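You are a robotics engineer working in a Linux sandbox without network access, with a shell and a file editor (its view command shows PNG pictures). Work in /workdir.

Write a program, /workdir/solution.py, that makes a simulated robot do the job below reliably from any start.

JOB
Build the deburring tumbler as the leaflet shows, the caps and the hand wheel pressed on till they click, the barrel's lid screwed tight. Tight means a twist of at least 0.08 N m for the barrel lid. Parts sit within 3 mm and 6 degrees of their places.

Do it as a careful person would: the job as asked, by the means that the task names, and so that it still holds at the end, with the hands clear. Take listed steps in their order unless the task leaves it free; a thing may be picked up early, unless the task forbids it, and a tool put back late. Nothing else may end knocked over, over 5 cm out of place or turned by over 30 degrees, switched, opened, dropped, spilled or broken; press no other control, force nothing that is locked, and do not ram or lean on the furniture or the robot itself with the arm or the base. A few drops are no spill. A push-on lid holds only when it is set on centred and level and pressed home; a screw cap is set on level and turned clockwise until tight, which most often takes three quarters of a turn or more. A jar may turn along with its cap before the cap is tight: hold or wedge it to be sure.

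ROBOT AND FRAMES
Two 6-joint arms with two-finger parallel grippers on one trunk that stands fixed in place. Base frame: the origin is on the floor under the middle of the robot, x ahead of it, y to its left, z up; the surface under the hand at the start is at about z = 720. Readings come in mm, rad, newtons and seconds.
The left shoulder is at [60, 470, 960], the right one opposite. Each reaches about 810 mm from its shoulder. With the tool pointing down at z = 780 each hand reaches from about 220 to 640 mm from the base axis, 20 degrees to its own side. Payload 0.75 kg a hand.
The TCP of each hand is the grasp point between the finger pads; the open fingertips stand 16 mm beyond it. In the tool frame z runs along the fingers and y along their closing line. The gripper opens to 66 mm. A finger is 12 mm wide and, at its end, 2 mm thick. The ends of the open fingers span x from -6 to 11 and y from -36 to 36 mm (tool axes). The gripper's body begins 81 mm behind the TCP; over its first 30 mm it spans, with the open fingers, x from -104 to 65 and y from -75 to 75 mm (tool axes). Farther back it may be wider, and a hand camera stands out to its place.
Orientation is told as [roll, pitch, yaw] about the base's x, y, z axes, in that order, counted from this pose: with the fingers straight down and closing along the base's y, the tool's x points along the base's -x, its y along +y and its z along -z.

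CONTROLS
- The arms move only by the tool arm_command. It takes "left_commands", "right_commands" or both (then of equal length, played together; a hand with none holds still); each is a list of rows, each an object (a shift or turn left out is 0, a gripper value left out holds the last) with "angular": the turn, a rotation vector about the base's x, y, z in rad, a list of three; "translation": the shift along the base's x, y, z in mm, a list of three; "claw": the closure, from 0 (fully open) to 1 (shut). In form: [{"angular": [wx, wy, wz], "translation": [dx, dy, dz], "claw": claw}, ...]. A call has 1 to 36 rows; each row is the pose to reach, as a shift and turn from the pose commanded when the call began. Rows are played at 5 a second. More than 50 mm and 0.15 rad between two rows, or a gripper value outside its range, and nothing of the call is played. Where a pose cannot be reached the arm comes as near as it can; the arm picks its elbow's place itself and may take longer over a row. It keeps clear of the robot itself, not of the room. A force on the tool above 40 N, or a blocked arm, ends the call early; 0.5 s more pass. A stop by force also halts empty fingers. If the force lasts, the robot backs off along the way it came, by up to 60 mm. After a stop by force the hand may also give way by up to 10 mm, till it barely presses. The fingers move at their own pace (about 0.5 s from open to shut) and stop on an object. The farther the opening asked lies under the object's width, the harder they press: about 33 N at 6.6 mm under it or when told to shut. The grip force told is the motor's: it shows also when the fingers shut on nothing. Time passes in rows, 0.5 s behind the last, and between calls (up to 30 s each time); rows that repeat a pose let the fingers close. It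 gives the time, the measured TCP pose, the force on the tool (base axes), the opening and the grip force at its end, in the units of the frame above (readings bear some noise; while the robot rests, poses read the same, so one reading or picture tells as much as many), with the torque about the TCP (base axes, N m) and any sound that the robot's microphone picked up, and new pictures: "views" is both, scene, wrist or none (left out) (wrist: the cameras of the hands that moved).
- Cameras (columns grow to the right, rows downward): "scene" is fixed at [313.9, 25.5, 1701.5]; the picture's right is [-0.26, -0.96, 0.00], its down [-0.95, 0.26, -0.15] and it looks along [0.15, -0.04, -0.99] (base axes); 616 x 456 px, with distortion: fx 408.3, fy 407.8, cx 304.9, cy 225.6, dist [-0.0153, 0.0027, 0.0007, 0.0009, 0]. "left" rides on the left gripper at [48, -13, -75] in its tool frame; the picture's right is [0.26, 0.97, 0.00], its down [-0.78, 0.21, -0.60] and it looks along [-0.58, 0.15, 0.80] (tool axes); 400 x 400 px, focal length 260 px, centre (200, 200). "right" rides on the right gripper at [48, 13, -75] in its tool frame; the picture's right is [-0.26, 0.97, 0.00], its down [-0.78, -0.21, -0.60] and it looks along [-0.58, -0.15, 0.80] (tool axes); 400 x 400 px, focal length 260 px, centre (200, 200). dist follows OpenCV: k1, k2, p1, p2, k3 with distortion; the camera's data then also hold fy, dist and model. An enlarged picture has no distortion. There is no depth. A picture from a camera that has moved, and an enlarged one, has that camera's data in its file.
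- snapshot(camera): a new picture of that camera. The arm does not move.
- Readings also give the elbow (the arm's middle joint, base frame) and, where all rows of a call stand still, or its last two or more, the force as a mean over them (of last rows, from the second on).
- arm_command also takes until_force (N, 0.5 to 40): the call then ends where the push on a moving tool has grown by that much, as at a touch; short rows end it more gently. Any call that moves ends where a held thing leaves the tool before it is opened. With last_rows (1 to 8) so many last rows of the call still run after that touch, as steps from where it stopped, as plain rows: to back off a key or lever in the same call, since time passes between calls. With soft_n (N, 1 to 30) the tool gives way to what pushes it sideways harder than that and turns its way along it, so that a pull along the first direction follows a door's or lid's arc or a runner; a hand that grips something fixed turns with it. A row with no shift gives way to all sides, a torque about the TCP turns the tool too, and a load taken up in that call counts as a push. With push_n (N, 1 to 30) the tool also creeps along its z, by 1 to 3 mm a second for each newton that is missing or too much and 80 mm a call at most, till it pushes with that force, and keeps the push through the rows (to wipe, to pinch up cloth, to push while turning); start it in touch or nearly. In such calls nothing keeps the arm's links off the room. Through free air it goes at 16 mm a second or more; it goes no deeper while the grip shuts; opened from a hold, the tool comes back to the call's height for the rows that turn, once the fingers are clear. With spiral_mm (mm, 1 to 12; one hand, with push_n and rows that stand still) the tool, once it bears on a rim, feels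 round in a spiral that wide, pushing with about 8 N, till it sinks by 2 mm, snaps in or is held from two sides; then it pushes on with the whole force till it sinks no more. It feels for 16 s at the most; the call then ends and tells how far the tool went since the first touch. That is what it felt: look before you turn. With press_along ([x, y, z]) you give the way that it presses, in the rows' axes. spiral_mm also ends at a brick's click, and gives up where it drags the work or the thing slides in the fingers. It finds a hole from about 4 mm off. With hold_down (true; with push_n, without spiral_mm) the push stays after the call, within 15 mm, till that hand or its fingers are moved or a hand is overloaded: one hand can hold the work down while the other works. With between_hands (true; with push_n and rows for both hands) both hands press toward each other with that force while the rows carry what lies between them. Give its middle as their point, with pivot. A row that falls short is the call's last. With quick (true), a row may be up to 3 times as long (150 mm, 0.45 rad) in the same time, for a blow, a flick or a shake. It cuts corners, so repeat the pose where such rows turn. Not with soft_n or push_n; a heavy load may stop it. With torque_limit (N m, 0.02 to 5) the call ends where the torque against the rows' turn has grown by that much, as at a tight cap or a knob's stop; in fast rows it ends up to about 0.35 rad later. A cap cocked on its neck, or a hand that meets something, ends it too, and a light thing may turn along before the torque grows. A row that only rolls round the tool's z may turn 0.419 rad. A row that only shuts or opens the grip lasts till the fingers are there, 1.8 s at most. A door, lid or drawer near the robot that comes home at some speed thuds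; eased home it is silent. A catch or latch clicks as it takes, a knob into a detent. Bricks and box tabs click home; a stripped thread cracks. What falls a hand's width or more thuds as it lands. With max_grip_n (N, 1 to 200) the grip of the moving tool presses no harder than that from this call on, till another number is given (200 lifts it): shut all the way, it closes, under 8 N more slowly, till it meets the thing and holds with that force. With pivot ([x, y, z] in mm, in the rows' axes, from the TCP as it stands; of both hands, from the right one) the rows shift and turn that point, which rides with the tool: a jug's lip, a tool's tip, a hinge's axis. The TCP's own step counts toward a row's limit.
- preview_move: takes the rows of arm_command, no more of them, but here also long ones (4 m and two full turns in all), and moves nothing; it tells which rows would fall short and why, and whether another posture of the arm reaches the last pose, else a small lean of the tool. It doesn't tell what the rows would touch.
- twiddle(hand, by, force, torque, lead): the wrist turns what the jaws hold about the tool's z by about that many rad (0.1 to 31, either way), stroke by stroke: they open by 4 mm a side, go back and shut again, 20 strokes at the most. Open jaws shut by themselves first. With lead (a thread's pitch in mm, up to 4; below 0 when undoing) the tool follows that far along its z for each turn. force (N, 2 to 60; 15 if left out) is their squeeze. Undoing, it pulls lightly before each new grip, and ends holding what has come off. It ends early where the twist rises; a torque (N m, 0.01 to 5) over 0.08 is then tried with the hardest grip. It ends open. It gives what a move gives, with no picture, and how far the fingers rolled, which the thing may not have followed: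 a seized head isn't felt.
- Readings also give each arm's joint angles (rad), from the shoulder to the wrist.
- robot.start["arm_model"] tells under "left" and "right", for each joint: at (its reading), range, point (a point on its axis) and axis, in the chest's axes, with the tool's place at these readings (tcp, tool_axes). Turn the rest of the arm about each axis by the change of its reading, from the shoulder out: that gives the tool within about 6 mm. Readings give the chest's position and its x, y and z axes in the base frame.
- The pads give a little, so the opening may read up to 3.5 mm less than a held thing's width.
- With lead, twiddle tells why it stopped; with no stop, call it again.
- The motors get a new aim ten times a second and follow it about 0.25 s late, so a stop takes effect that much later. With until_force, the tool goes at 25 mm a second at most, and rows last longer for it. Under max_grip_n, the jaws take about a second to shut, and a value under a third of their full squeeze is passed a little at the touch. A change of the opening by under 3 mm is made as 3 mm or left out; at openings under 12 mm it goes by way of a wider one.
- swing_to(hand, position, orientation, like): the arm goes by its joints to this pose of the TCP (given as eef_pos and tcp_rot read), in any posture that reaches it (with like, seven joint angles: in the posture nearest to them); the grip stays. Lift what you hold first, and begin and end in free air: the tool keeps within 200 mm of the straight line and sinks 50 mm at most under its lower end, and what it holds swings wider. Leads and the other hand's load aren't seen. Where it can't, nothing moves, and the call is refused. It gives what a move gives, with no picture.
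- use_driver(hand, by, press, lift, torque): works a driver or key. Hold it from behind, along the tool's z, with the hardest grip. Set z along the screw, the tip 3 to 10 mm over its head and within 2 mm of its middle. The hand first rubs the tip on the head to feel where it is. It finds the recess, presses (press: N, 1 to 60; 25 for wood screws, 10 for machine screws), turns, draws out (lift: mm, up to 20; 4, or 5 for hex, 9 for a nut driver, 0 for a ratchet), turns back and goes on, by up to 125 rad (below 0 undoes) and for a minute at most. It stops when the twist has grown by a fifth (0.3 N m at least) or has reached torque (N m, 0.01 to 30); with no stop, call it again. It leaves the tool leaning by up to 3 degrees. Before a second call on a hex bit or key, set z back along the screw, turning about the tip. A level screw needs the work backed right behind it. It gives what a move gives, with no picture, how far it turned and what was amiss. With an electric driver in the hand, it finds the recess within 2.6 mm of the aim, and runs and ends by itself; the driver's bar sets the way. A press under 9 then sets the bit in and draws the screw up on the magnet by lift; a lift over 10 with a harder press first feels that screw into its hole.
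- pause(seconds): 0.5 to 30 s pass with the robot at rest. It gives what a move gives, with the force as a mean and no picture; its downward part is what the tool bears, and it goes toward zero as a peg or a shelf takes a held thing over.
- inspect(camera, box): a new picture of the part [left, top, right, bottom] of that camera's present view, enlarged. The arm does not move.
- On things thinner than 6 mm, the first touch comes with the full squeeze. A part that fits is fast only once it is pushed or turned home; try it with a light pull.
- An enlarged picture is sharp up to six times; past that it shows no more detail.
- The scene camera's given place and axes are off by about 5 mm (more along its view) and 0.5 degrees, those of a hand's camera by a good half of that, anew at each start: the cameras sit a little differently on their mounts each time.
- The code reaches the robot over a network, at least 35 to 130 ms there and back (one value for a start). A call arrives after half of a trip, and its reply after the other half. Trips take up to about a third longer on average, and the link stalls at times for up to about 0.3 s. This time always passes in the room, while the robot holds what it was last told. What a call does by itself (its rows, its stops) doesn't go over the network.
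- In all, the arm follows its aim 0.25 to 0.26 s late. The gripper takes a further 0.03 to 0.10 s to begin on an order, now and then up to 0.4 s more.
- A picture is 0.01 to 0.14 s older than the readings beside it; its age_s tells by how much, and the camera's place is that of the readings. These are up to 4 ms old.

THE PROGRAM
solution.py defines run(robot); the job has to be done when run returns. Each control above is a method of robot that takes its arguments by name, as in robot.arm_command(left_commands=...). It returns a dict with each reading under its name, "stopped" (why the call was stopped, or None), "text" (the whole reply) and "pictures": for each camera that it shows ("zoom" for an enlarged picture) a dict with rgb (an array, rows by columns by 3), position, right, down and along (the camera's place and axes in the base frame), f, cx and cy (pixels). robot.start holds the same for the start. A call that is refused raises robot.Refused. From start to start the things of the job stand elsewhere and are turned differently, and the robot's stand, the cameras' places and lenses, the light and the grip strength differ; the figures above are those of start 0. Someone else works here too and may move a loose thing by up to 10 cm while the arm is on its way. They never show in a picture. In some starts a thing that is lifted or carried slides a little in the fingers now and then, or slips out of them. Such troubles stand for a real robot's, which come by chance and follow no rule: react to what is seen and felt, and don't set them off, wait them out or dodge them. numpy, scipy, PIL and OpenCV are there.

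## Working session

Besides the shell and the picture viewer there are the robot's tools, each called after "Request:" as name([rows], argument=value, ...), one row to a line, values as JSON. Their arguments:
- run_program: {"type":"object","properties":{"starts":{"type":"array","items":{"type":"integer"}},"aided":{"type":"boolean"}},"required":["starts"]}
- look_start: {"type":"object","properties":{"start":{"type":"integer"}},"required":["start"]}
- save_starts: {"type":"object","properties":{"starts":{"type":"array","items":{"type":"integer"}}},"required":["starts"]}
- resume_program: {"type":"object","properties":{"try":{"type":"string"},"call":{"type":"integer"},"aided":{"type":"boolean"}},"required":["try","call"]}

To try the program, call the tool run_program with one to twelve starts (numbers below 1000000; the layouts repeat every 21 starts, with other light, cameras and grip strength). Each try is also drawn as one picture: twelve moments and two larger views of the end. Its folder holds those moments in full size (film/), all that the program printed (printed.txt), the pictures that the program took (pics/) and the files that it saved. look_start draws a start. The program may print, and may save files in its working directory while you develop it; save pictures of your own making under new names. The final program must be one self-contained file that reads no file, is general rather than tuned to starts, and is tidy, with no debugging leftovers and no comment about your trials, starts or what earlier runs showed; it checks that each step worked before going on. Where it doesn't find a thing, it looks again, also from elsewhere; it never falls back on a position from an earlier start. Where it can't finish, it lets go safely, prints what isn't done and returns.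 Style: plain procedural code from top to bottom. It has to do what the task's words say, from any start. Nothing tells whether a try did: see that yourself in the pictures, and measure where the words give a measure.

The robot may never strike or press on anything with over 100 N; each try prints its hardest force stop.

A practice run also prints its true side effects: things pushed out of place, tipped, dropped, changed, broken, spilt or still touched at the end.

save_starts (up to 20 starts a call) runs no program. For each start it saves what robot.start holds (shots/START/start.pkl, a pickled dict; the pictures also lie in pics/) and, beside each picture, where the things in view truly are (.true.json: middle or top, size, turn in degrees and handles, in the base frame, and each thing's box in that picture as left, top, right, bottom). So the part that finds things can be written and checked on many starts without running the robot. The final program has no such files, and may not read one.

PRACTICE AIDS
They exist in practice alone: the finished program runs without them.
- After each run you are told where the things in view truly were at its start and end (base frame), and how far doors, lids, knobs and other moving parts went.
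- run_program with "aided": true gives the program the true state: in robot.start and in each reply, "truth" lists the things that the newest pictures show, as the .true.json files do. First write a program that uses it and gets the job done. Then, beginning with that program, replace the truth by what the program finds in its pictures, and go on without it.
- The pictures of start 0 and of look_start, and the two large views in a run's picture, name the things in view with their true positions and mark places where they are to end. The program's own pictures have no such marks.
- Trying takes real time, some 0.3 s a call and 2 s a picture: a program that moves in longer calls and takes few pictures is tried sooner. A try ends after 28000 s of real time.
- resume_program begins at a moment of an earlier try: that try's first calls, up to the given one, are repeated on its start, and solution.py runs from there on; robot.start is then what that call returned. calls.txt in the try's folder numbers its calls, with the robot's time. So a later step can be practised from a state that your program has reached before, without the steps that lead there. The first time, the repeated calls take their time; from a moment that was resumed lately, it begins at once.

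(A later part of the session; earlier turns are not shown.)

```bash
cd /workdir && cat src/k_finding.py
```

```text
# ---------------------------------------------------------------- finding things

# For each kind of part: its colour, and the least and the most area that shows it from above.
KINDS = {"barrel": ("yellow", 1200, 9000), "pan": ("pale", 3000, 9500), "drive": ("red", 700, 2600),
         "idle": ("grey", 1100, 3600), "wheel": ("black", 600, 2200), "lid": ("black", 400, 1600),
         "cap": ("orange", 180, 2200), "block": ("pale", 90, 2600)}
PARTS = ["barrel", "pan", "drive", "idle", "wheel", "lid"] + [f"{part} {n}" for part in ("cap", "block") for n in range(1, 5)]
WORK_AREA = corners([-400, -190, 0], [330, 200, 0])


def on_table(position, rotation):
    """A pose relative to the table, from a position and axes in the robot's frame."""
    return inverse(place("table")) @ pose(position, rotation)


def outline(view, shape, where):
    mask = np.zeros(view.image.shape[:2], np.uint8)
    for body in shape.bodies:
        points = apply(where, body)
        if apply(inverse(view.place), points)[:, 2].min() > 5:
            cv2.fillConvexPoly(mask, cv2.convexHull(np.round(project(view, points) * 8).astype(np.int32)), 1, shift=3)
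    return mask


def grown(mask, pixels):
    return cv2.dilate(mask, cv2.getStructuringElement(cv2.MORPH_ELLIPSE, (2 * int(pixels) + 1,) * 2))


def patches(view, mask, height):
    """The outline and the area of each patch of a mask, laid on a level over the table.  What is far off is left out."""
    result, steep = [], unit(rays(view, np.indices(mask.shape)[::-1].transpose(1, 2, 0)))[..., 2] < -0.3
    for contour in cv2.findContours((mask * steep).astype(np.uint8), cv2.RETR_EXTERNAL, cv2.CHAIN_APPROX_SIMPLE)[0]:
        if len(contour) > 3:
            points = on_level(view, contour[:, 0], place("table")[2, 3] + height)[:, :2].astype(np.float32)
            result.append((points, cv2.contourArea(points)))
    return sorted(result, key=lambda patch: -patch[1])


def balance_colours(view):
    """Judges a camera's colour cast by the wood around the base."""
    spots = np.array([[x, y, 0] for x in range(-260, 261, 10) for y in range(-160, 161, 10) if abs(x) > 110 or abs(y) > 80])
    view.place = place(view.camera + " camera")
    pixels = project(view, apply(place("base"), spots))
    colours = lookup(cv2.blur(view.image, (3, 3)), pixels[in_frame(view, pixels)][None])[0] + 1
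    colours = colours[colours[:, 1] > 0.6 * np.median(colours[:, 1])]
    factors = (WOOD / np.median(colours / colours[:, 1:2], axis=0)).astype(np.float32)
    S.balance[view.camera] = S.balance[view.camera] * factors
    view.image, view.maps = view.image * factors, {}


def scene_view(points=None):
    """A picture from the scene camera: all of its view, or the part that holds the points."""
    view = snapshot("scene") if points is None else close_up("scene", points)
    view.place = place("scene camera")
    return view


def base_view():
    return scene_view(apply(place("base"), corners([-110, -60, 0], [110, 60, 60])))


def arrow_at(view, spot):
    """How much a spot on the base looks like its arrow: yellow, with blue all round."""
    view.place = place(view.camera + " camera")
    middle_ring, outer_ring = (project(view, apply(place("base"), circle(radius, 20, (1, 0), (0, 1))[None, :, :3] + spot))
                               for radius in (2, 12))
    warm = 1 - lookup(likeness(view, "blue"), middle_ring) - lookup(likeness(view, "grey"), middle_ring)
    return max(warm.mean(), 0) * lookup(likeness(view, "blue"), outer_ring).mean() ** 2


def find_base(view):
    """The base is the blue patch of its size.  An arrow marks its front side, which else is taken to face the robot."""
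    view.place = place(view.camera + " camera")
    red, _, blue = cv2.split(cv2.GaussianBlur(view.image, (0, 0), 1.0) + 4)
    bluish = (blue - red) / (blue + red)
    for points, _ in patches(view, bluish > np.median(bluish) + 0.2, 20):
        centre, (length, width), angle = cv2.minAreaRect(points)
        if abs(max(length, width) - 180) > 22 or abs(min(length, width) - 116) > 20:
            continue
        frame = on_table([*centre, place("table")[2, 3]], turn(Z * (angle + 90 * (width > length)) * DEG))
        settle("base", "table", frame, spread([6, 6, 0.03], [0.03, 0.03, 3]), BASE)
        balance_colours(view)
        if view.camera == "scene":
            view = base_view()
        if not seen(view, "base", 0.4):
            return False
        facing = place("base")[:3, 1] @ unit(place("base")[:3, 3] - S.arms["left"].shoulder)
        if arrow_at(view, [-66, 43, 0]) > arrow_at(view, [66, -43, 0]) + 0.25 * facing:
            relabel("base", pose(rotation=turn(Z * np.pi)))
        return True
    return False


def seek_base():
    """Looks for the base with the scene camera, and failing that with each hand's."""
    if find_base(scene_view()):
        return
    for hand, side in zip(HANDS, (0, -150)):
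        found = view_from(hand, np.array([480, side, TABLE]), 0, 0, 320) and find_base(snapshot(hand))
        park(hand)
        if found:
            if hand not in S.calibrated:
                stir("base", spread([12, 12, 0], [0, 0, 2]))
            balance_colours(scene_view())
            observe(base_view(), "base")
            return
    raise Trouble("the base is not to be seen")


def sides(points):
    """Start, direction and length of the straight sides of a patch, which lies to their left."""
    ends = cv2.approxPolyDP(points, 7, True)[::int(np.sign(cv2.contourArea(points, True))), 0].astype(float)
    ends = np.c_[ends, np.full(len(ends), place("table")[2, 3])]
    return [(a, unit(b - a), norm(b - a)) for a, b in zip(ends, np.roll(ends, -1, axis=0))]


def find_edge(view):
    """Finds the table's edge before the left arm."""
    wood = cv2.morphologyEx((likeness(view, "wood") > 0.5).astype(np.uint8), cv2.MORPH_OPEN, np.ones((3, 3)))
    table = cv2.convexHull(patches(view, wood, 0)[0][0])
    inward = place("base")[:3, 3] - S.arms["left"].shoulder
    start, along, _ = max(sides(table), key=lambda side: side[2] * (np.cross(Z, side[1]) @ inward))
    settle("edge", "table", on_table(start, turn(Z * heading(along))), np.zeros(6))


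def find_leaflet(view, shortest):
    """Finds the leaflet by its foot: the nearest long side of a pale patch behind the base, with wood before it."""
    view.place, fronts = place(view.camera + " camera"), []
    for points, area in patches(view, likeness(view, "pale") > 0.5, 0):
        for start, along, length in sides(points) if area > 12000 else ():
            before = start + along * length * np.array([[0.25], [0.5], [0.75]]) - np.cross(Z, along) * 12
            behind = np.cross(Z, along) @ (start - place("base")[:3, 3])
            if shortest < length < 460 and 70 < behind < 330 and along @ place("edge")[:3, 0] > 0.8 \
                    and lookup(likeness(view, "wood"), project(view, before[None])).max() > 0.5:
                fronts.append((norm(before[1] - place("base")[:3, 3]), start, along, length))
    if fronts:
        _, start, along, length = min(fronts, key=lambda front: front[0])
        settle("leaflet", "table", on_table(start + along * max(length / 2, 202), turn(Z * heading(along))), np.zeros(6), LEAFLET)
    return bool(fronts)


def find_surroundings():
    view = scene_view()
    find_edge(view)
    find_leaflet(view, 250)


def agreement(view, part, where, blockers):
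    """How well a part's outline holds its colour, and nothing but that."""
    shape, tint = SHAPES[part], KINDS[part][0]
    colour = likeness(view, tint) if part != "drive" else np.maximum(likeness(view, tint), likeness(view, "grey"))
    inside = outline(view, shape, where)
    around = grown(inside, 3 * view.focal / norm(where[:3, 3] - view.place[:3, 3]) + 1) - inside
    clear = sum((outline(view, *blocker) for blocker in blockers), 0 * inside) == 0
    return float(colour[(inside > 0) & clear].sum() / (((inside > 0) & clear).sum() + 1)
                 - colour[(around > 0) & clear].sum() / (((around > 0) & clear).sum() + 1))


def blotches(view, part, blockers):
    """Middle, direction, area and length of each patch of a part's colour that lies outside the blockers."""
    taken = grown(sum(outline(view, *blocker) for blocker in blockers), 2)
    mask = ((likeness(view, KINDS[part][0]) > 0.4) & (taken == 0)).astype(np.uint8)
    result = []
    for points, area in patches(view, cv2.morphologyEx(mask, cv2.MORPH_CLOSE, np.ones((3, 3))), 20):
        centre, (length, width), angle = cv2.minAreaRect(points)
        spot = np.r_[centre, place("table")[2, 3] + 20]
        if apply(inverse(place("edge")), spot)[1] > 0:
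            result.append((spot, (angle + 90 * (width > length)) * DEG, area, max(length, width)))
    return result


def scene_view_of(spot, reach):
    return scene_view(spot + corners([-reach, -reach, 0], [reach, reach, 0]))


def fit_part(view, part, spot, direction, blockers):
    """The score and the pose of a part that stands at a spot; a roller lies on its rest."""
    shape, options = SHAPES[part], []
    for yaw in {"drive": (0, 180), "block": range(0, 180, 15), "cap": range(0, 180, 15)}.get(part, (0,)):
        frame = pose(Z * (place("table")[2, 3] + 20 * (part in ROLLERS)), turn(Z * (direction + yaw * DEG)) @ RESTS[part][0])
        centre = apply(frame, shape.middle if part != "drive" else 0 * X)
        frame = shifted(frame, on_level(view, project(view, spot), centre[2]) - centre)
        errors = lever(pose(apply(frame, shape.middle)), frame[:3, 3]) * spread([4, 4, 0.1], [0.1, 0.1, 0.1 if part in ROUND else 6])
        change, _, share, _ = match(view, shape, frame, errors @ errors.T, blockers)
        frame = nudged(frame, change)
        options.append((share + agreement(view, part, frame, blockers), frame))
    return max(options, key=lambda option: option[0])


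def find_parts(names, overview):
    """Finds loose parts in a picture of the table.  Gives the names of those that it did not find."""
    camera = overview.camera
    overview.place = place(camera + " camera")
    missing = []
    for part, (_, least, most) in KINDS.items():
        wanted, radius = [name for name in names if kind(name) == part], SHAPES[part].radius
        blockers = [(thing.shape, place(name)) for name, thing in S.things.items() if thing.shape and name not in ("rest", camera)]
        found = []
        for spot, direction, area, length in blotches(overview, part, blockers) if wanted else ():
            if least < area < most and length < 2.3 * radius + 10:
                view = scene_view_of(spot, radius + 10) if camera == "scene" else overview
                near = [(shape, where) for shape, where in blockers
                        if norm(apply(where, shape.middle) - spot) < shape.radius + 3 * radius + 30]
                found.append((*fit_part(view, part, spot, direction, near), view))
                say(part, apply(inverse(place("base")), spot), round(area), found[-1][0])
        found = sorted((option for option in found if option[0] > 1.0), key=lambda option: -option[0])
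        for name, (_, frame, view) in zip(wanted, found):
            put(name, "table", frame, spread([4, 4, 0.3 if part in ROLLERS else 0.03], [0.03, 0.03, 4 * (part not in ROUND)]))
            observe(view, name)
        missing += wanted[len(found):]
    return missing


def put(name, parent, where, sigma):
    """Takes a part to be at a pose; its errors are given in the robot's axes."""
    settle(name, parent, inverse(place(parent)) @ where, np.zeros(6))
    S.things[name].shape = SHAPES[kind(name)]
    stir(name, sigma)


def forget(name):
    """Takes a part's place to be unknown.  Gives where it was last."""
    if name not in S.things:
        return place("base")[:3, 3]
    last = apply(place(name), SHAPES[kind(name)].middle)
    adopt(name, "table")
    S.things[name].shape = None
    return last


# ---------------------------------------------------------------- finding a part that has fallen

def relief(name, spots):
    """The height of whatever else lies under each of the spots."""
    heights = np.full(spots.shape[:-1], place("table")[2, 3])
    for shape, back, _ in surroundings(name):
        for planes in shape.solids:
            normals = planes[:, :3] @ back[:3, :3]
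            rise = np.where(abs(normals[:, 2]) < 1e-6, 1e-6, normals[:, 2])
            levels = -(spots @ normals[:, :2].T + planes[:, :3] @ back[:3, 3] + planes[:, 3]) / rise
            top, bottom = levels[..., rise > 0].min(-1), levels[..., rise < 0].max(-1)
            heights = np.where(top > bottom, np.maximum(heights, top), heights)
    return heights


def ways_to_lie(name, spot, rest, count):
    """Axes with which a part may lie flat or lean on something near a spot, each with the places of its middle."""
    shape, random = SHAPES[kind(name)], np.random.default_rng(0)
    half, flat = int(shape.radius) + 30, count // 8
    heights = relief(name, spot[:2] + np.mgrid[-half:half + 1, -half:half + 1].transpose(1, 2, 0))
    shifts = np.mgrid[-28:29:4, -28:29:4].reshape(2, -1).T
    points = np.vstack([cloud(shape)[::len(cloud(shape)) // 150 + 1], *shape.bodies]) - shape.middle
    for index in range(count):
        tilt = np.r_[random.normal(size=2), 0] * min(0.3, 12 / shape.radius) * (index >= flat)
        rotation = turn(tilt) @ turn(Z * 2 * np.pi * (index + random.random() * (index >= flat)) / flat) @ rest
        turned = points @ rotation.T
        cells = shifts[:, None] + np.round(turned[:, :2]).astype(int) + half
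        levels = (heights[cells[..., 0], cells[..., 1]] - turned[:, 2]).max(1)
        keep = (levels + turned[:, 2].min() > place("table")[2, 3] + 0.5) | (index < flat)
        if keep.any():
            yield rotation, np.c_[spot[:2] + shifts, levels][keep]


def resemblance(view, part, rotation, places):
    """How well a picture shows a part with these axes, for each place of its middle."""
    shape, centre = SHAPES[part], places.mean(0)
    rows = visible_edges(view, shape, pose(centre - rotation @ shape.middle, rotation), [], margin=-1000)
    points, tangents, inward, weight = (row[::len(row) // 60 + 1] for row in rows)
    normals = edge_geometry(view, points, tangents, inward, centre)[1]
    blur = round(2 * view.focal / norm(centre - view.place[:3, 3]))
    return edge_scores(view, blur, KINDS[part][0], project(view, points + (places - centre)[:, None]), normals) @ weight / weight.sum()


def fit_fallen(views, part, frame):
    """The score and the pose of a part, fitted in several pictures from a guess."""
    shape, scores = SHAPES[part], []
    errors = lever(pose(apply(frame, shape.middle)), frame[:3, 3]) * spread(3, 2 + 100 / shape.radius)
    covariance = errors @ errors.T
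    for view in views * 2:
        covariance = covariance + errors @ errors.T / 25
        change, evidence, share, _ = match(view, shape, frame, covariance, view.blockers)
        frame, covariance = nudged(frame, change), np.linalg.inv(np.linalg.inv(covariance) + evidence)
        scores.append(share + agreement(view, part, frame, view.fingers))
    return np.mean(scores[len(views):]), frame


def views_of(name):
    """Pictures of the spot where a part is thought to be, from the scene camera and from two sides."""
    spot, radius = middle(name), S.things[name].shape.radius
    views = [scene_view_of(spot, radius + 70)]
    views[0].blockers, views[0].fingers = in_the_way(views[0], name), []
    for hand in sorted(HANDS, key=lambda hand: norm(spot - S.arms[hand].shoulder)):
        for azimuth in (0.6, -0.6):
            if len(views) < 3 and view_from(hand, spot, azimuth, 0, 170 + radius / 2):
                view = hand_view(hand)
                observe(view, "base")
                view.place, view.blockers = place(hand + " camera"), in_the_way(view, name)
                view.fingers = [(finger_shape(S.arms[hand].width), place(hand))]
                views.append(view)
        park(hand)
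    return views


def lay_to_rest(name, frame):
    """Takes a part to lie in a pose, or flat on the table if it nearly does so."""
    part, rotation, sigma = kind(name), frame[:3, :3], spread(1.5, 3)
    centre = apply(frame, SHAPES[part].middle)
    if part in ROUND + ROLLERS:
        rotation = rotation @ turn(Z * np.arctan2(rotation[2, 1], rotation[2, 0]))
    frame = pose(centre - rotation @ SHAPES[part].middle, rotation)
    for up in [side * axis for axis in np.eye(3) for side in (1, -1) if angle_between(rotation @ axis * side, Z) < 9 * DEG]:
        flat = shifted(resting(part, turn_onto(rotation @ up, Z) @ rotation), [*centre[:2], place("table")[2, 3]])
        if centre[2] - apply(flat, SHAPES[part].middle)[2] < 3:
            frame, sigma = flat, spread([1.5, 1.5, 0.03], [0.03, 0.03, 3])
    put(name, "table", frame, sigma)


def track_down(name, last):
    """Finds a part however it lies, beginning near where it was last.  Tells whether it found it."""
    part, shape, best = kind(name), SHAPES[kind(name)], (0.0, None)
    family = {"pale", "grey", "black"} if KINDS[part][0] in ("pale", "grey", "black") else {KINDS[part][0]}
    known = [(thing.shape, place(other)) for other, thing in S.things.items() if thing.shape and other != "base"
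             and (KINDS[kind(other)][0] in family if other in PARTS else other != "rest" or part not in ROLLERS)]
    spots = [spot for spot, _, area, _ in blotches(scene_view(apply(place("base"), WORK_AREA)), part, known)
             if KINDS[part][1] / 2 < area < KINDS[part][2] * 1.5]
    for spot in sorted(spots, key=lambda spot: norm(spot - last))[:3] + [np.r_[last[:2], place("table")[2, 3] + 20]]:
        put(name, "table", pose(spot - shape.middle), np.zeros(6))
        try:
            views = views_of(name)
        finally:
            forget(name)
        for rest in RESTS[part]:
            guesses = []
            for rotation, places in ways_to_lie(name, spot, rest, 1600 // len(RESTS[part])):
                scores = sum(resemblance(view, part, rotation, places) for view in views)
                guesses.append((scores.max(), pose(places[scores.argmax()] - rotation @ shape.middle, rotation)))
            guesses.sort(key=lambda guess: -guess[0])
            fits = [fit_fallen(views, part, frame) for _, frame in guesses[:20 // len(RESTS[part])]]
            say("track", name, len(views), round(guesses[0][0], 2), [round(fit[0], 2) for fit in fits])
            best = max([best] + fits, key=lambda fit: fit[0])
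        if best[0] > 1.25:
            break
    if best[0] > 0.9:
        lay_to_rest(name, best[1])
        say("tracked", name, round(best[0], 2), inbase(name), true(name))
    return best[0] > 0.9
```

```bash
cd /workdir && cat src/l_job.py
```

```text
# ---------------------------------------------------------------- the job

def step(part, goal, fit, opening, way=Z, hand="right", coming=None):
    """A step of the leaflet: the part's place on the base, how it is fitted, and the pose in which it comes."""
    return SimpleNamespace(part=part, goal=goal, fit=fit, opening=opening, way=way, hand=hand, coming=coming)


LID = pose(BARREL[:3, 3] - LID_HOME * X, turn(X * 45 * DEG) @ BARREL[:3, :3])
STEPS = [
    step("pan", pose([0, 0, 10]), sink_pan, 66),
    *[step("block", pose([x, y, 10]), sink_block, 30) for x, y in SOCKETS[::-1]],
    step("drive", shifted(LYING, [0, -21, 47.4]), lay_roller, 26),
    step("idle", shifted(LYING, [0, 21, 47.4]), lay_roller, 26),
    *[step("cap", pose([x, y, 47]), click_cap, 36) for x, y in SOCKETS],
    step("wheel", pose([91, -21, 47.3], turn(X * np.pi) @ LYING[:3, :3]), push_wheel, 54, X),
    step("barrel", BARREL, lay_barrel, 66, coming=swivelled(BARREL, [0, 0, 66], SLANT)),
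    step("lid", LID, screw_lid, 48, -X, "left", shifted(LID, [-10, 0, 4]))]


def steps_left():
    return [todo for todo in STEPS if not any(todo is done for done in S.fitted.values())]


def misfit(name, goal):
    """How far a part is from its place, as a share of what is allowed."""
    now = inverse(place("base")) @ place(name)
    angle = angle_between(now[:3, 2], goal[:3, 2])
    if name == "idle":
        angle = min(angle, np.pi - angle)
    elif kind(name) not in ROUND + ROLLERS:
        angle = max(angle, abs(wrap(heading(now[:3, 0]) - heading(goal[:3, 0]), np.pi)))
    centre = S.things[name].shape.middle
    return max(norm(apply(now, centre) - apply(goal, centre)) / 3, angle / (6 * DEG))


def in_place(view, name):
    """Whether a picture shows a fitted part at its place; None if it cannot tell.

    A part that is fast on another may lean with that, and is still fitted.
    """
    allowed = 4 if kind(name) in ("cap", "wheel") or "lid" in S.fitted else 1.45
    share = observe(view, name, 0.4, [stirred(name, spread(size, 1.5 * size)) for size in (1, 3)])
    say("in place", name, share, round(misfit(name, S.fitted[name].goal), 2), inbase(name))
    return None if share is None or 0.25 < share < 0.4 else share >= 0.4 and misfit(name, S.fitted[name].goal) < allowed


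def fix_in_place(name):
    """A part that is seated is where its seat holds it."""
    if kind(name) not in ("barrel", "lid"):
        settle(name, "base", S.fitted[name].goal, spread([0.4, 0.4, 0.5], 0.5))


def fit_held(todo, name, goal):
    """Fits a held part, in up to three tries."""
    for _ in range(3):
        if todo.fit(name, goal):
            return
        say("FIT FAILED", name)
        if todo.hand not in S.carried:
            raise Trouble(f"the {name} is not fast")
        relax(todo.hand)
        if clicked():
            return
        move(todo.hand, shifted(place(todo.hand), place("base")[:3, :3] @ todo.way * 15))
        shake(name, spread([0.7, 0.1, 0.7], [0.2, 5, 0.2]))
    raise Trouble(f"the {name} does not go into its place")


def do_step(todo):
    names = [name for name in loose_parts() if kind(name) == todo.part]
    if not names:
        raise Trouble(f"no {todo.part} is to be seen")
    if todo.part == "lid" and misfit("lid", todo.goal) < 3:
        if not screw_lid_on("lid", todo.goal):
            raise Trouble("the lid is not tight")
        S.fitted["lid"] = todo
        return
    fallen = [name for name in names if S.mishaps[name] > 1]
    plan = fetch(todo.hand, fallen or names, place("base") @ (todo.goal if todo.coming is None else todo.coming))
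    name, plan.step, S.sounds = plan.name, todo, ""
    fit_held(todo, name, inverse(place("base")) @ plan.goal if todo.coming is None else todo.goal)
    S.fitted[name] = todo
    if carrier(name):
        let_go(name, "base", todo.opening)
        view = hand_view(todo.hand)
        observe(view, "base")
        if not in_place(view, name) and not clicked():
            raise Trouble(f"the {name} is not seen at its place")
        fix_in_place(name)
    say("done", name, true(name))


def free_hand(hand):
    """Puts back what a hand carries, lets go of anything else, and parks the hand."""
    arm, plan = S.arms[hand], S.carried.get(hand)
    relax(hand)
    if plan and plan.step and clicked():
        S.fitted[plan.name] = plan.step
    elif plan:
        try:
            put_back(plan)
        except (Trouble, S.robot.Refused) as trouble:
            print(f"The {plan.name} was not put back:", trouble)
            say("TROUBLE in put_back", trouble)
            S.mishaps[plan.name] = 2
    S.carried.pop(hand, None)
    if arm.width < 60:
        set_claw(hand, arm.width + 10)
    for name in load_of(hand):
        adopt(name, "base")
    if min(hand_gaps(place(hand), arm.width, obstacles(hand))) < 10:
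        move(hand, backed(place(hand), 35))
    park(hand)


def check_base():
    if "base" in S.things:
        stir("base", spread([0.7, 0.7, 0], [0, 0, 0.4]))
    if not ("base" in S.things and seen(base_view(), "base", 0.35)):
        seek_base()
    if not S.calibrated:
        find_surroundings()


def held_down(todo):
    """Whether a part that was fitted later keeps this one in its place."""
    above = {"pan": ROLLERS, "block": ROLLERS, "drive": ("cap",), "idle": ("cap",)}.get(todo.part, ())
    return any(other.part in above and other.goal[1, 3] * todo.goal[1, 3] >= 0 for other in S.fitted.values())


def still_fitted(name, view):
    """Whether a fitted part is at its place; if the scene camera denies that, the right hand's camera decides."""
    fix_in_place(name)
    if held_down(S.fitted[name]) or in_place(view, name) is not False:
        return True
    for azimuth in (0.5, -0.5):
        fix_in_place(name)
        if view_from("right", middle(name), azimuth, 0, 190):
            closer = hand_view("right")
            observe(closer, "base")
            if in_place(closer, name):
                return True
    return False


def still_there(name):
    """Whether the scene camera shows a loose part where it was thought to be."""
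    if name not in S.things or not S.things[name].shape or S.mishaps[name] > 1:
        return False
    view = scene_view(apply(place(name), np.vstack(S.things[name].shape.bodies)))
    if S.things[name].parent != "table":
        return seen(view, name, 0.4, [stirred(name, spread(size, 1.5 * size)) for size in (0.5, 3)])
    return seen(view, name, 0.5, pushes(name, (1.5, 2))) and agreement(view, kind(name), place(name), in_the_way(view, name)) > 0.3


def survey():
    """Finds the base and the loose parts afresh, and checks what has been fitted."""
    check_base()
    view = base_view()
    for name in list(S.fitted)[::-1]:
        if still_fitted(name, view):
            fix_in_place(name)
        else:
            del S.fitted[name]
    park("right")
    last = {name: forget(name) for name in PARTS if name not in S.fitted and not still_there(name)}
    lost = [name for name in last if S.mishaps[name] < 2]
    lost = lost and find_parts(lost, scene_view(apply(place("base"), WORK_AREA)))
    if "rest" not in S.things and not set(ROLLERS) & set(lost):
        centre = (place("drive")[:3, 3] + place("idle")[:3, 3]) / 2
        settle("rest", "table", pose(centre * [1, 1, 0], turn(Z * heading(place("drive")[:3, 2]))), np.zeros(6), REST)
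    for hand in HANDS:
        if hand not in S.calibrated:
            calibrate(hand)
            park(hand)
            find_surroundings()
    lost = [name for name in last if (name in lost or S.mishaps[name] > 1) and not track_down(name, last[name])]
    for hand, x, y in (("left", -190, -60), ("right", 170, -60), ("right", 170, 90), ("right", -60, 60), ("left", 0, -120)):
        if lost and view_from(hand, apply(place("base"), [x, y, 0]), 0, 0, 260):
            lost = find_parts(lost, hand_view(hand))
            park(hand)
    for name in loose_parts():
        for todo in steps_left()[:1]:
            if kind(name) == todo.part and todo.part not in ("cap", "wheel", "lid") and misfit(name, todo.goal) < 0.8:
                adopt(name, "base")
                S.fitted[name] = todo
    say("survey", lost, [(name, inbase(name)) for name in loose_parts()])


def lean_of_blocks():
    """How far the caps stand beside their places, at the most."""
    view, caps = base_view(), [name for name in S.fitted if kind(name) == "cap"]
    observe(view, "base")
    for name in caps:
        fix_in_place(name)
        in_place(view, name)
    say("lean", [offset(name, S.fitted[name].goal).round(1) for name in caps])
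    return max(norm(offset(name, S.fitted[name].goal)[:2]) for name in caps)


def sits_true():
    """Whether the barrel lies between the flanges on upright blocks.  If not, it is lifted and set down again."""
    upright = lean_of_blocks() < 2
    good = np.all(abs(face_barrel() - 0.7 * Z) < [2.5, 2.2, 2]) and upright
    if not good:
        grip_barrel()
        let_go("barrel", "base", 66)
    park("right")
    return good


def run(robot):
    set_up(robot)
    setbacks, finished = [], False
    while not finished and len(setbacks) < 30 and setbacks.count(len(steps_left())) < 6:
        try:
            for hand in HANDS:
                free_hand(hand)
            survey()
            finished = not steps_left() and sits_true()
            for todo in steps_left():
                do_step(todo)
        except (Trouble, robot.Refused) as trouble:
            print("Trouble:", trouble)
            say("TROUBLE", trouble)
        setbacks.append(len(steps_left()))
    for hand in () if finished else HANDS:
        try:
            free_hand(hand)
        except (Trouble, robot.Refused) as trouble:
            print("Trouble:", trouble)
    undone = ", ".join(todo.part for todo in steps_left()) or "setting the barrel true on the rollers"
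    print("The tumbler is built." if finished else f"Not done: {undone}")
```

```bash
cd /workdir && cat src/i_handling.py src/j_fitting.py
```

```text
# ---------------------------------------------------------------- picking up and putting down

def loose_parts():
    return [name for name in PARTS if name in S.things and S.things[name].shape and name not in S.fitted
            and not carrier(name)]


def hand_view(hand):
    view = snapshot(hand)
    observe(view, hand + " fingers")
    return view


def check_table():
    """Makes sure that the scene camera shows no bare wood where a thing should stand; it tells of each spot once."""
    view = scene_view(apply(place("base"), WORK_AREA))
    built = sum(outline(view, S.things[name].shape, place(name)) for name in S.fitted)
    for name in ["base"] + loose_parts():
        inside = outline(view, S.things[name].shape, place(name))
        scale = view.focal / norm(middle(name) - view.place[:3, 3])
        bare = likeness(view, "wood")[grown(1 - inside, 4 * scale) + built == 0]
        if len(bare) < 60 * scale ** 2 or bare.sum() < min(0.9 * len(bare), 1000 * scale ** 2) \
                or any(norm(spot - middle(name)) < 8 for spot in S.doubted):
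            continue
        share = observe(view, name)
        if share is not None and share < 0.35:
            S.doubted.append(middle(name))
            raise Trouble(f"the {name} is no longer where it was")


def pushes(name, *sizes):
    """Upsets of a part that lies on something: for each size, a shift (mm) and a turn (degrees)."""
    upright = kind(name) in ROUND and abs(place(name)[2, 2]) > 0.7
    return [stirred(name, spread([shift, shift, 0], [0, 0, 0 if upright else angle])) for shift, angle in sizes]


def aim_at(hand, name):
    """Looks at a part before the fingers; it may have been pushed a little."""
    before = middle(name)
    share = observe(hand_view(hand), name, 0.45, pushes(name, (1.5, 2), (6, 7))) or 0
    if share < (0.45 if norm(middle(name) - before) < 7 else 0.7):
        raise Trouble(f"the {name} is not where it was")


def grasp(name, hand, grip):
    """Shuts the fingers on a part, after a last look at it.  Gives the pose in which the part was."""
    travel(hand, backed(place(name) @ grip.approach, 40), claw=0.0)
    S.mishaps[name] += 1
    aim_at(hand, name)
    check_table()
    set_claw(hand, grip.opening)
    move(hand, backed(place(name) @ grip.approach, 28))
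    move(hand, place(name) @ grip.approach, 10)
    trim(hand, place(name) @ grip.approach)
    if not seen(hand_view(hand), name, 0.3) or norm(difference(place(name) @ grip.approach, place(hand))[:3]) > 4:
        move(hand, backed(place(hand), 40))
        raise Trouble(f"the {name} is not between the fingers")
    origin = place(name) @ grip.approach @ inverse(grip.tool)
    shut(hand, grip.width, 18 if name == "barrel" else 200)
    hold(hand, name, grip)
    S.mishaps[name] = 0
    return origin


def take(plan):
    say("==== take", plan.name, plan.hand, plan.detour, plan.grip.width, round(plan.effort, 1), inbase(plan.name))
    if plan.hand != S.busy:
        park(S.busy)
        S.busy = plan.hand
    relabel(plan.name, plan.taken)
    plan.origin = grasp(plan.name, plan.hand, plan.grip)
    S.carried[plan.hand] = plan
    move(plan.hand, shifted(place(plan.hand), Z * 30))
    find_held(plan.name, hand_view(plan.hand))


def hold(hand, name, grip):
    """The part now rides in the hand, centred and squared by the fingers."""
    adopt(name, hand)
    thing, ideal = S.things[name], inverse(grip.tool)
    spot = apply(grip.tool, PAD)
    rotation = turn(Y * turn_vector(thing.local[:3, :3] @ ideal[:3, :3].T)[1]) @ ideal[:3, :3]
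    thing.local = pose(apply(thing.local, spot) * [1, 0, 1] - rotation @ spot, rotation)
    about_pads = lever(thing.local, PAD)
    rows = np.zeros((6, len(S.covariance)))
    rows[:, thing.slot] = np.linalg.inv(about_pads) @ np.diag([1, 0, 1, 0, 1, 0]) @ about_pads
    rewrite(name, rows)
    shake(name, spread([0.4, 0.2, 0.4], [0.4, 0.7, 0.4]))


def shaken(name, sigma, slide=np.zeros(6)):
    """The covariance of a held part's move about the pads, by this much in the tool's axes."""
    root = np.linalg.solve(lever(S.things[name].local, PAD), np.c_[np.diag(sigma), slide])
    return root @ root.T


def shake(name, sigma):
    S.covariance[S.things[name].slot, S.things[name].slot] += shaken(name, sigma)


def find_held(name, view):
    """Looks at a held part, which may have slid in the fingers.  Tells whether it found it."""
    hand = carrier(name)
    if S.arms[hand].width < 5:
        raise Trouble(f"the {name} has slipped out of the fingers")
    down = np.r_[place(hand)[2, :3] * [1, 0, 1], 0, 0, 0]
    found = seen(view, name, 0.5, [shaken(name, spread([shift, 0.1, shift], [0.2, swing, 0.2]), down * slide)
                                   for shift, slide, swing in ((0.4, 1.5, 1.5), (1.5, 3, 4), (2, 8, 15))])
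    say("hold", name, found, fmt(difference(S.things[name].local, inverse(S.carried[hand].grip.tool))))
    return found


def check_hold(name, view):
    """Makes sure that a part is still held well enough to be fitted."""
    if not find_held(name, view):
        raise Trouble(f"the {name} is not seen in the fingers as it was taken")
    slid = S.things[name].local @ S.carried[carrier(name)].grip.tool
    across, _, outward = apply(slid, PAD) - PAD
    if outward > 5.5 or abs(across) > 8 or norm(turn_vector(slid[:3, :3])) > (20 if name == "barrel" else 12) * DEG:
        raise Trouble(f"the {name} has slid in the fingers")


def tool_for(name, goal):
    """The pose of the hand that brings its part to the goal."""
    return goal @ inverse(place(name)) @ place(carrier(name))


def let_go(name, parent, opening):
    """Opens the fingers and backs away."""
    hand = carrier(name)
    relax(hand)
    set_claw(hand, opening)
    adopt(name, parent)
    S.carried.pop(hand, None)
    move(hand, backed(place(hand), 35))


def put_down(name, spot):
    """Sets a held part down at a pose, and looks at it."""
    hand = carrier(name)
    travel(hand, shifted(tool_for(name, spot), Z * 25))
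    find_held(name, hand_view(hand))
    goal = tool_for(name, spot)
    move(hand, shifted(goal, Z * 4), 10)
    trim(hand, shifted(goal, Z * 4), 2.0)
    move(hand, shifted(goal, Z * -1), 3)
    press(hand, [shifted(goal, Z * -2)], -2 * Z, place(name)[:3, 3])
    let_go(name, "table", S.carried[hand].grip.opening)
    put(name, "table", pose(np.r_[place(name)[:2, 3], spot[2, 3]], spot[:3, :3]), spread([0.5, 0.5, 0.03], 0.03))
    S.mishaps[name] = 2
    aim_at(hand, name)
    S.mishaps[name] = 0


def put_back(plan):
    """Sets a held part down where it was taken, or else wherever the hand can."""
    name, hand = plan.name, plan.hand
    if S.arms[hand].width < 5:
        raise Trouble("it has slipped out of the fingers")
    move(hand, shifted(place(hand), 18 * (place("base")[:3, :3] @ plan.step.way if plan.step else Z)))
    find_held(name, hand_view(hand))
    for rest in [None] + RESTS[kind(name)]:
        for spot in [plan.origin] if rest is None else [stage for _, stages in free_spots(name, rest) for stage in stages]:
            effort, side = easiest(hand, name, spot, inverse(S.things[name].local), plan.grip.width + 5)
            if effort < np.inf:
                return put_down(name, spot @ side)
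    put_down(name, plan.origin)


def fetch(hand, names, goal):
    """Takes one of the parts with a grip that reaches the goal, moving it nearer or turning it first if need be."""
    plan = choose_way(hand, names, goal)
    for _ in range(5):
        take(plan)
        if not plan.detour:
            return plan
        put_down(plan.name, plan.goal)
        plan = choose_fitting(hand, plan.name, place(plan.name), goal) or choose_way(hand, [plan.name], goal)
    raise Trouble(f"no grip takes the {plan.name} to its place")


def view_from(hand, point, azimuth, spin, distance):
    """Takes a hand to where its camera looks at the point.  Tells whether there is such a pose."""
    for tilt in np.arange(0, 0.8, 0.1):
        tool = gaze(hand, point, aimed(bearing(hand, point) + azimuth, tilt, spin), distance)
        if easy_posture(hand, tool, 580) is not None and min(hand_gaps(tool, 66, obstacles(hand))) > 25:
            travel(hand, tool, claw=0.0)
            return True
    return False


def mount_camera(view, hand):
    """Places a hand's camera by the fingers in its picture.  Their long edges fit anywhere on a line; the tips decide."""
    view.place, fits = place(hand + " camera"), []
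    for slide in range(-12, 13, 3):
        frame = place(hand) @ pose(unit(np.array([1, 0, 3])) * slide)
        errors = lever(frame, frame[:3, 3]) * spread([3, 3, 1.5], 0.3)
        change, _, share, _ = match(view, S.things[hand + " fingers"].shape, frame, errors @ errors.T)
        fits.append((share, nudged(frame, change)))
    settle(hand + " camera", hand, inverse(max(fits, key=lambda fit: fit[0])[1]) @ view.place, spread(1.5, 0.3))


def calibrate(hand):
    """Learns the arm's and its camera's errors from several views of the base."""
    good = 0
    for azimuth, spin, distance in ((0, 0, 270), (0.5, 0, 215), (-0.5, 0, 215), (0, 0.3, 200)):
        if view_from(hand, apply(place("base"), [0, 0, 20]), azimuth, spin, distance):
            view = snapshot(hand)
            if not good:
                mount_camera(view, hand)
                balance_colours(view)
            observe(view, hand + " fingers")
            good += seen(view, "base")
            if good and "leaflet" not in S.things:
                find_leaflet(view, 120)
    if good < 2:
        raise Trouble(f"the {hand} camera does not see the base where it was")
    S.calibrated.add(hand)

# ---------------------------------------------------------------- fitting parts
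# A part is lowered leaning and a little beside its place, so that one edge dips in.  It is then slid along till
# that edge meets its wall, where the rest follows.  Shifts, leans (degrees) and forces are in the base's axes.

def posed(name, goal, shift, lean=(0, 0)):
    """The tool's pose that holds a part so far from its goal, with its top leaning toward x and y."""
    rotation = turn(np.array([-lean[1], lean[0], 0]) * DEG)
    return tool_for(name, place("base") @ pose(goal[:3, 3] + shift, rotation @ goal[:3, :3]))


def offset(name, goal):
    return (inverse(place("base")) @ place(name))[:3, 3] - goal[:3, 3]


def hover(name, goal, shift, lean, way=Z):
    """Brings a held part to just before its place, and looks at both."""
    hand = carrier(name)
    travel(hand, posed(name, goal, shift + way * 22, lean))
    check_hold(name, hand_view(hand))
    move(hand, posed(name, goal, shift + way * 3, lean))
    view = hand_view(hand)
    stir("base", spread([0.2, 0.2, 0], [0, 0, 0.1]))
    if not seen(view, "base", 0.3):
        check_table()
    check_hold(name, view)
    trim(hand, posed(name, goal, shift, lean), 1.2)
    say("hover", offset(name, goal))


def guide(name, goal, shift, lean=(0, 0), force=(0, 0, 0)):
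    """Leads a held part on while pushing it.  Gives how far it then is from its goal."""
    press(carrier(name), [posed(name, goal, shift, lean)], place("base")[:3, :3] @ force, place(name)[:3, 3])
    say("guide", shift, force, "->", offset(name, goal), place("base")[:3, :3].T @ S.readings[carrier(name) + "_contact_force"])
    return offset(name, goal)


def poise(name, goal, shift, lean=(0, 0), above=0.0):
    """Brings a held part to an exact pose, by way of one a little higher."""
    guide(name, goal, np.array(shift) + Z * above, lean)
    trim(carrier(name), posed(name, goal, shift, lean), 0.8)
    say("poise", offset(name, goal))


def sink_pan(name, goal):
    lean = np.array([-2, -2.5])
    hover(name, goal, np.array([6, 3.5, 15]), lean)
    guide(name, goal, [6, 3.5, 9], lean)
    guide(name, goal, [6, 3.5, 8], lean, [0, 0, -3])
    guide(name, goal, [4.2, -1.5, 7.5], lean, [0, -2.5, -3.5])
    guide(name, goal, [-4.2, -1.5, 7], lean, [-1, -2.5, -3.5])
    if guide(name, goal, [-2, -1, 3], lean / 2, [0, -1, -3.5])[2] > 7:
        return False
    return guide(name, goal, [0, 0, -1], force=[0, 0, -5])[2] < 3.5


def sink_block(name, goal):
    way = np.sign(goal[:3, 3]) * [-1, 1, 1]
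    lean = way[:2] * [12, 8]
    hover(name, goal, way * [-3, -3, 16], lean)
    poise(name, goal, way * [-3, -3, 11.2], lean, 1.5)
    guide(name, goal, way * [-3, 2.5, 10.7], lean)
    guide(name, goal, way * [1.8, 2.5, 10], lean)
    guide(name, goal, way * [1.7, 1.2, 7.5], lean / 2, [0, 0, -3])
    if guide(name, goal, way * [1, 0.5, 3], force=[0, 0, -3])[2] > 7.5:
        return False
    return guide(name, goal, [0, 0, -1], force=[0, 0, -5])[2] < 3.5


def lay_roller(name, goal):
    lean = np.array([-7, 0])
    hover(name, goal, np.array([4.0, 0, 25]), lean)
    guide(name, goal, [4, 0, 12], lean)
    guide(name, goal, [-2.5, 0, 11], lean)
    guide(name, goal, [-2, 0, 1])
    return guide(name, goal, [0, 0, -1], force=[0, 0, -3])[2] < 2.5


def click_cap(name, goal):
    side = np.sign(goal[1, 3])
    lean = np.array([0, 14 * side])
    hover(name, goal, np.array([0, 3.0 * side, 16]), lean)
    poise(name, goal, [0, 3 * side, 9.3], lean, 2)
    poise(name, goal, [0, -1.8 * side, 9.3], lean, 0.5)
    guide(name, goal, [0, -1.8 * side, 7.3], lean / 2)
    if guide(name, goal, [0, -1.8 * side, 5.5], lean * -0.15)[2] > 8.3 or guide(name, goal, [0, -side, 3])[2] > 7:
        return False
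    poise(name, goal, [0, 0, 3.5])
    for force in range(3, 34, 3):
        guide(name, goal, [0, 0, -1 - force / 10], force=[0, 0, -force])
        if clicked() or norm(S.readings["right_contact_force"]) > 35:
            break
    return clicked()


def look(hand, *names):
    view = hand_view(hand)
    return all([seen(view, name, 0.4) for name in names])


def brace_roller():
    """The left hand grips the drive roller, far from the wheel."""
    spot, things, options = apply(place("base"), [-30, -21, 47.3]), obstacles("left", ["drive"]), []
    for spin in (90, -90):
        for tilt in range(30, 61, 5):
            rotation = place("base")[:3, :3] @ aimed(90 * DEG, tilt * DEG, spin * DEG)
            tool = pose(spot - rotation @ PAD, rotation)
            fingers, body = hand_gaps(tool, 28, things)
            if fingers > 0.5 and body > 8:
                options.append((strain("left", tool) + tilt / 30, spin, tool))
    effort, _, tool = min(options, key=lambda option: option[:2], default=(np.inf, 0, None))
    if effort == np.inf:
        raise Trouble("the left hand cannot get at the drive roller")
    local = inverse(place("base")) @ tool
    travel("left", backed(tool, 45), claw=1 - 28 / 66)
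    look("left", "base", "drive")
    move("left", backed(place("base") @ local, 14))
    look("left", "base", "drive")
    trim("left", backed(place("base") @ local, 14))
    move("left", place("base") @ local, 5)
    trim("left", place("base") @ local)
    shut("left", 18)
    relax("left")


def push_together(forces, points, rests):
    """Each hand pushes with its force, and makes up for how far it has drifted across the roller."""
    aims, axes = {}, place("base")[:3, :3]
    for hand, force, point, rest, across in zip(HANDS, forces, points, rests, ([0, 0.5, 0], [0, 0.5, 0.5])):
        arm = S.arms[hand]
        drift = axes @ (axes.T @ difference(place(hand), rest)[:3] * across)
        arm.wish = joints_for(hand, shifted(forward(arm, arm.wish + arm.offsets) @ S.things[hand].local, -drift), arm.wish)
        arm.bias = bias_for(arm, axes @ force, point)
        aims[hand] = at_rest(arm, arm.wish) + arm.bias
    count = int(max(abs(aims[hand] - S.arms[hand].aim).max() for hand in HANDS) / 0.008) + 2
    return command({hand: np.linspace(S.arms[hand].aim, aims[hand], count + 1)[1:] for hand in HANDS})


def push_wheel(name, goal):
    lean = np.array([-10, 0])
    hover(name, goal, np.array([17, 0, 1.5]), lean, X)
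    guide(name, goal, [11.5, 0, 1.5], lean)
    guide(name, goal, [9, 0, -0.5], lean)
    guide(name, goal, [6, 0, -0.5])
    if guide(name, goal, [1.5, 0, 0], force=[-1.5, 0, 0])[0] > 6:
        return False
    relax("right")
    brace_roller()
    points, rests = (apply(place("left"), PAD), place(name)[:3, 3]), [place(hand) for hand in HANDS]
    wishes = [S.arms[hand].wish for hand in HANDS]
    for force in range(2, 32, 2):
        side = min(force, 10.5)
        down = min(3 + force / 2 + 0.7 * (force - side), 23)
        reply = push_together(([side, 0, -down], [-force, 0, -1]), points, rests)
        say(force, down, offset(name, goal), S.readings["right_contact_force"], S.readings["left_contact_force"])
        if clicked() or reply["stopped"] or norm(offset(name, goal)) > 7 \
                or max(norm(reply[hand + "_contact_force"]) for hand in HANDS) > 35:
            break
    for hand, wish in zip(HANDS, wishes):
        S.arms[hand].wish = wish
    push_together(np.zeros((2, 3)), points, [place(hand) for hand in HANDS])
    relax("left")
    set_claw("left", 28)
    move("left", backed(place("left"), 45))
    park("left")
    if clicked() and look("right", "base") and find_held(name, hand_view("right")):
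        poise(name, goal, X)
    return clicked()


def swivelled(goal, point, angle):
    """The barrel's pose with its neck raised by an angle about a point on it."""
    return pose(apply(goal, point), turn(Y * angle)) @ pose(-apply(goal, point)) @ goal


def lay_barrel(name, goal):
    """The barrel comes down bottom first, then swivels in the fingers till it lies flat."""
    heel, pads, goal = [-23, 0, 0], apply(inverse(S.things[name].local), PAD), shifted(goal, -X)
    hover(name, swivelled(goal, heel, SLANT), np.array([0, 0, 7]), (0, 0))
    guide(name, swivelled(goal, heel, SLANT), [0, 0, 0])
    rotation = place("right")[:3, :3]
    way = [pose(apply(place("base") @ swivelled(goal, heel, angle), pads) - rotation @ PAD, rotation)
           for angle in np.linspace(SLANT, 0, 4)[1:]]
    for part in (way[:2], way[2:]):
        press("right", part, -2 * Z, apply(place("right"), PAD))
        say("swivel", apply(inverse(place("base")) @ place("right"), PAD) - apply(goal, pads), S.readings["right_contact_force"])
    press("right", [shifted(way[-1], -Z)], -5 * Z, apply(place("right"), PAD))
    miss = apply(inverse(place("base")) @ place("right"), PAD) - apply(goal, pads)
    say("swivel", miss, S.readings["right_contact_force"])
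    settle(name, "right", inverse(place("right")) @ place("base") @ shifted(goal, X * miss[0]), spread([0.5, 0.5, 1.5], 1))
    return miss[2] < 3


# ---------------------------------------------------------------- the lid
# The left hand holds the lid still, and the right hand turns the barrel into it, stroke by stroke.  Meanwhile the
# barrel is kept just clear of the rollers, since a push down on it wedges them apart and tips the blocks.

CLEAR = np.array([-0.8, 0, 1.7])


def roll_pose(roll):
    """The right hand at the barrel, rolled about the barrel's axis."""
    return backed(place("base") @ pose([10, 0, AXIS + 0.7], turn(X * roll * DEG)) @ grips(0, 180, (18,), 56)[0].tool, 1.0)


def roll_hand(start, end):
    follow("right", straight("right", S.arms["right"].wish, [roll_pose(roll) for roll in np.linspace(start, end, 5)]), 12)


def face_barrel():
    """The right hand goes over the barrel on the rollers.  Gives how far the barrel's ends are from their places."""
    travel("right", backed(roll_pose(0), 45), claw=0.0)
    view = hand_view("right")
    observe(view, "base")
    if not seen(view, "barrel", 0.4, [stirred("barrel", spread(size, size)) for size in (0.7, 2.5)]):
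        raise Trouble("the barrel is not seen on the rollers")
    ends = [[0, 0, 0], [0, 0, LID_HOME]]
    say("barrel", offset("barrel", BARREL), (apply(inverse(place("base")) @ place("barrel"), ends) - apply(BARREL, ends))[1], true("barrel"))
    return apply(inverse(place("base")) @ place("barrel"), ends) - apply(BARREL, ends)


def hold_barrel():
    """Keeps the barrel between the flanges, just clear of the rollers."""
    trim(carrier("barrel"), posed("barrel", BARREL, CLEAR), 1.0, 3)
    say("held", offset("barrel", BARREL), true("barrel"))


def grip_barrel():
    move("right", roll_pose(0), 8)
    trim("right", roll_pose(0), 0.7)
    shut("right", 56)
    adopt("barrel", "right")
    shake("barrel", spread([0.3, 1, 0.5], [1, 0.3, 1]))
    look("right", "base", "barrel")
    say("grip", offset("barrel", BARREL))
    guide("barrel", BARREL, CLEAR)
    hold_barrel()
    relax("right")


def set_lid(name, goal):
    """Hooks the lid's near edge over the neck, and pushes the lid on."""
    way = goal[:3, 0]
    look("left", "barrel", name)
    mouth = pose(apply(inverse(place("base")) @ place("barrel"), [0, 0, 98]), goal[:3, :3])
    say("mouth", mouth[:3, 3])
    leaning = pose(mouth[:3, 3], turn(np.cross(way, X) * 10 * DEG) @ goal[:3, :3])
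    poise(name, leaning, 3.5 * way - 5 * X)
    guide(name, leaning, 3.5 * way + 3 * X, force=X)
    guide(name, leaning, -1.5 * way + 3 * X, force=2 * X - 3 * way)
    guide(name, mouth, -0.5 * way + 7 * X, force=3 * X)
    if guide(name, mouth, 7 * X, force=3 * X)[0] > 3.5:
        return True
    guide(name, mouth, -8 * X)
    return False


def lid_height():
    """How far the lid's rim is from the barrel's bottom, as the left camera sees it."""
    loosen("barrel", spread([0.1, 0.1, 0.5], [0.1, 0.1, 0]))
    shake("lid", spread(0.1, [0.2, 1, 0.2]))
    view = snapshot("left")
    observe(view, "base")
    if not seen(view, "barrel"):
        raise Trouble("the barrel is not in line with the lid")
    return -S.things["barrel"].local[2, 3]


def twist():
    """The torque between the hands, about the barrel's axis."""
    return place("base")[:3, 0] @ np.subtract(S.readings["right_wrist_torque"], S.readings["left_wrist_torque"]) / 2


def tighten():
    """Turns the barrel till the lid is drawn home and the twist rises.  Tells whether it came to that."""
    settle("barrel", "lid", pose([0, 0, -90], turn(Z * 45 * DEG)), spread([0.3, 0.3, 2.5], [0.5, 0.5, 0]))
    rolls, heights, twists = np.linspace(22, -22, 4), [], []
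    relax("left")
    for stroke in range(36):
        set_claw("right", 64)
        heights.append(lid_height())
        home = heights[-1] < LID_HOME + 2.5 or heights[0] - heights[-1] > 3.5
        say("height", heights[-1], offset("barrel", BARREL))
        if stroke > 7 and heights[-8] - heights[-1] < 0.5:
            return False
        hold_barrel()
        roll_hand(rolls[-1] if stroke else 0, rolls[0])
        shut("right", 56, 14)
        twists.append([])
        for start, end in zip(rolls, rolls[1:]):
            roll_hand(start, end)
            twists[-1].append(twist())
            say("twist", twists[-1][-1])
            free = np.median([earlier[len(twists[-1]) - 1] for earlier in twists[:-1]] + [0.18])
            if home and twists[-1][-1] > free + 0.17:
                return True
    return False


def finish_lid():
    """Tightens the lid, and lets go with both hands."""
    S.carried.pop("left", None)
    tight = tighten()
    set_claw("right", 66)
    height = lid_height()
    say("final height", height, tight)
    hold_barrel()
    move("right", backed(place("right"), 45))
    set_claw("left", 48)
    settle("barrel", "base", BARREL, spread([0.7, 0.7, 2], [1, 1, 0]))
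    settle("lid", "barrel", pose([0, 0, height], turn(-Z * 45 * DEG)), spread([0.2, 0.2, 0.3], [0.3, 0.3, 0]))
    move("left", backed(place("left"), 45))
    park("left")
    return tight


def screw_lid(name, goal):
    way = goal[:3, 0]
    hover(name, goal, -20 * X + 2 * way, (0, 0), way)
    face_barrel()
    grip_barrel()
    if not any(set_lid(name, goal) for _ in range(3)):
        let_go("barrel", "base", 66)
        park("right")
        return False
    return finish_lid()


def screw_lid_on(name, goal):
    """Goes on with a lid that is on the neck already."""
    put(name, "base", place("base") @ shifted(goal, offset(name, goal)), spread(1, 1))
    grasp(name, "left", FITTING_GRIPS["lid"][0])
    face_barrel()
    move("right", roll_pose(0), 8)
    return finish_lid()
```

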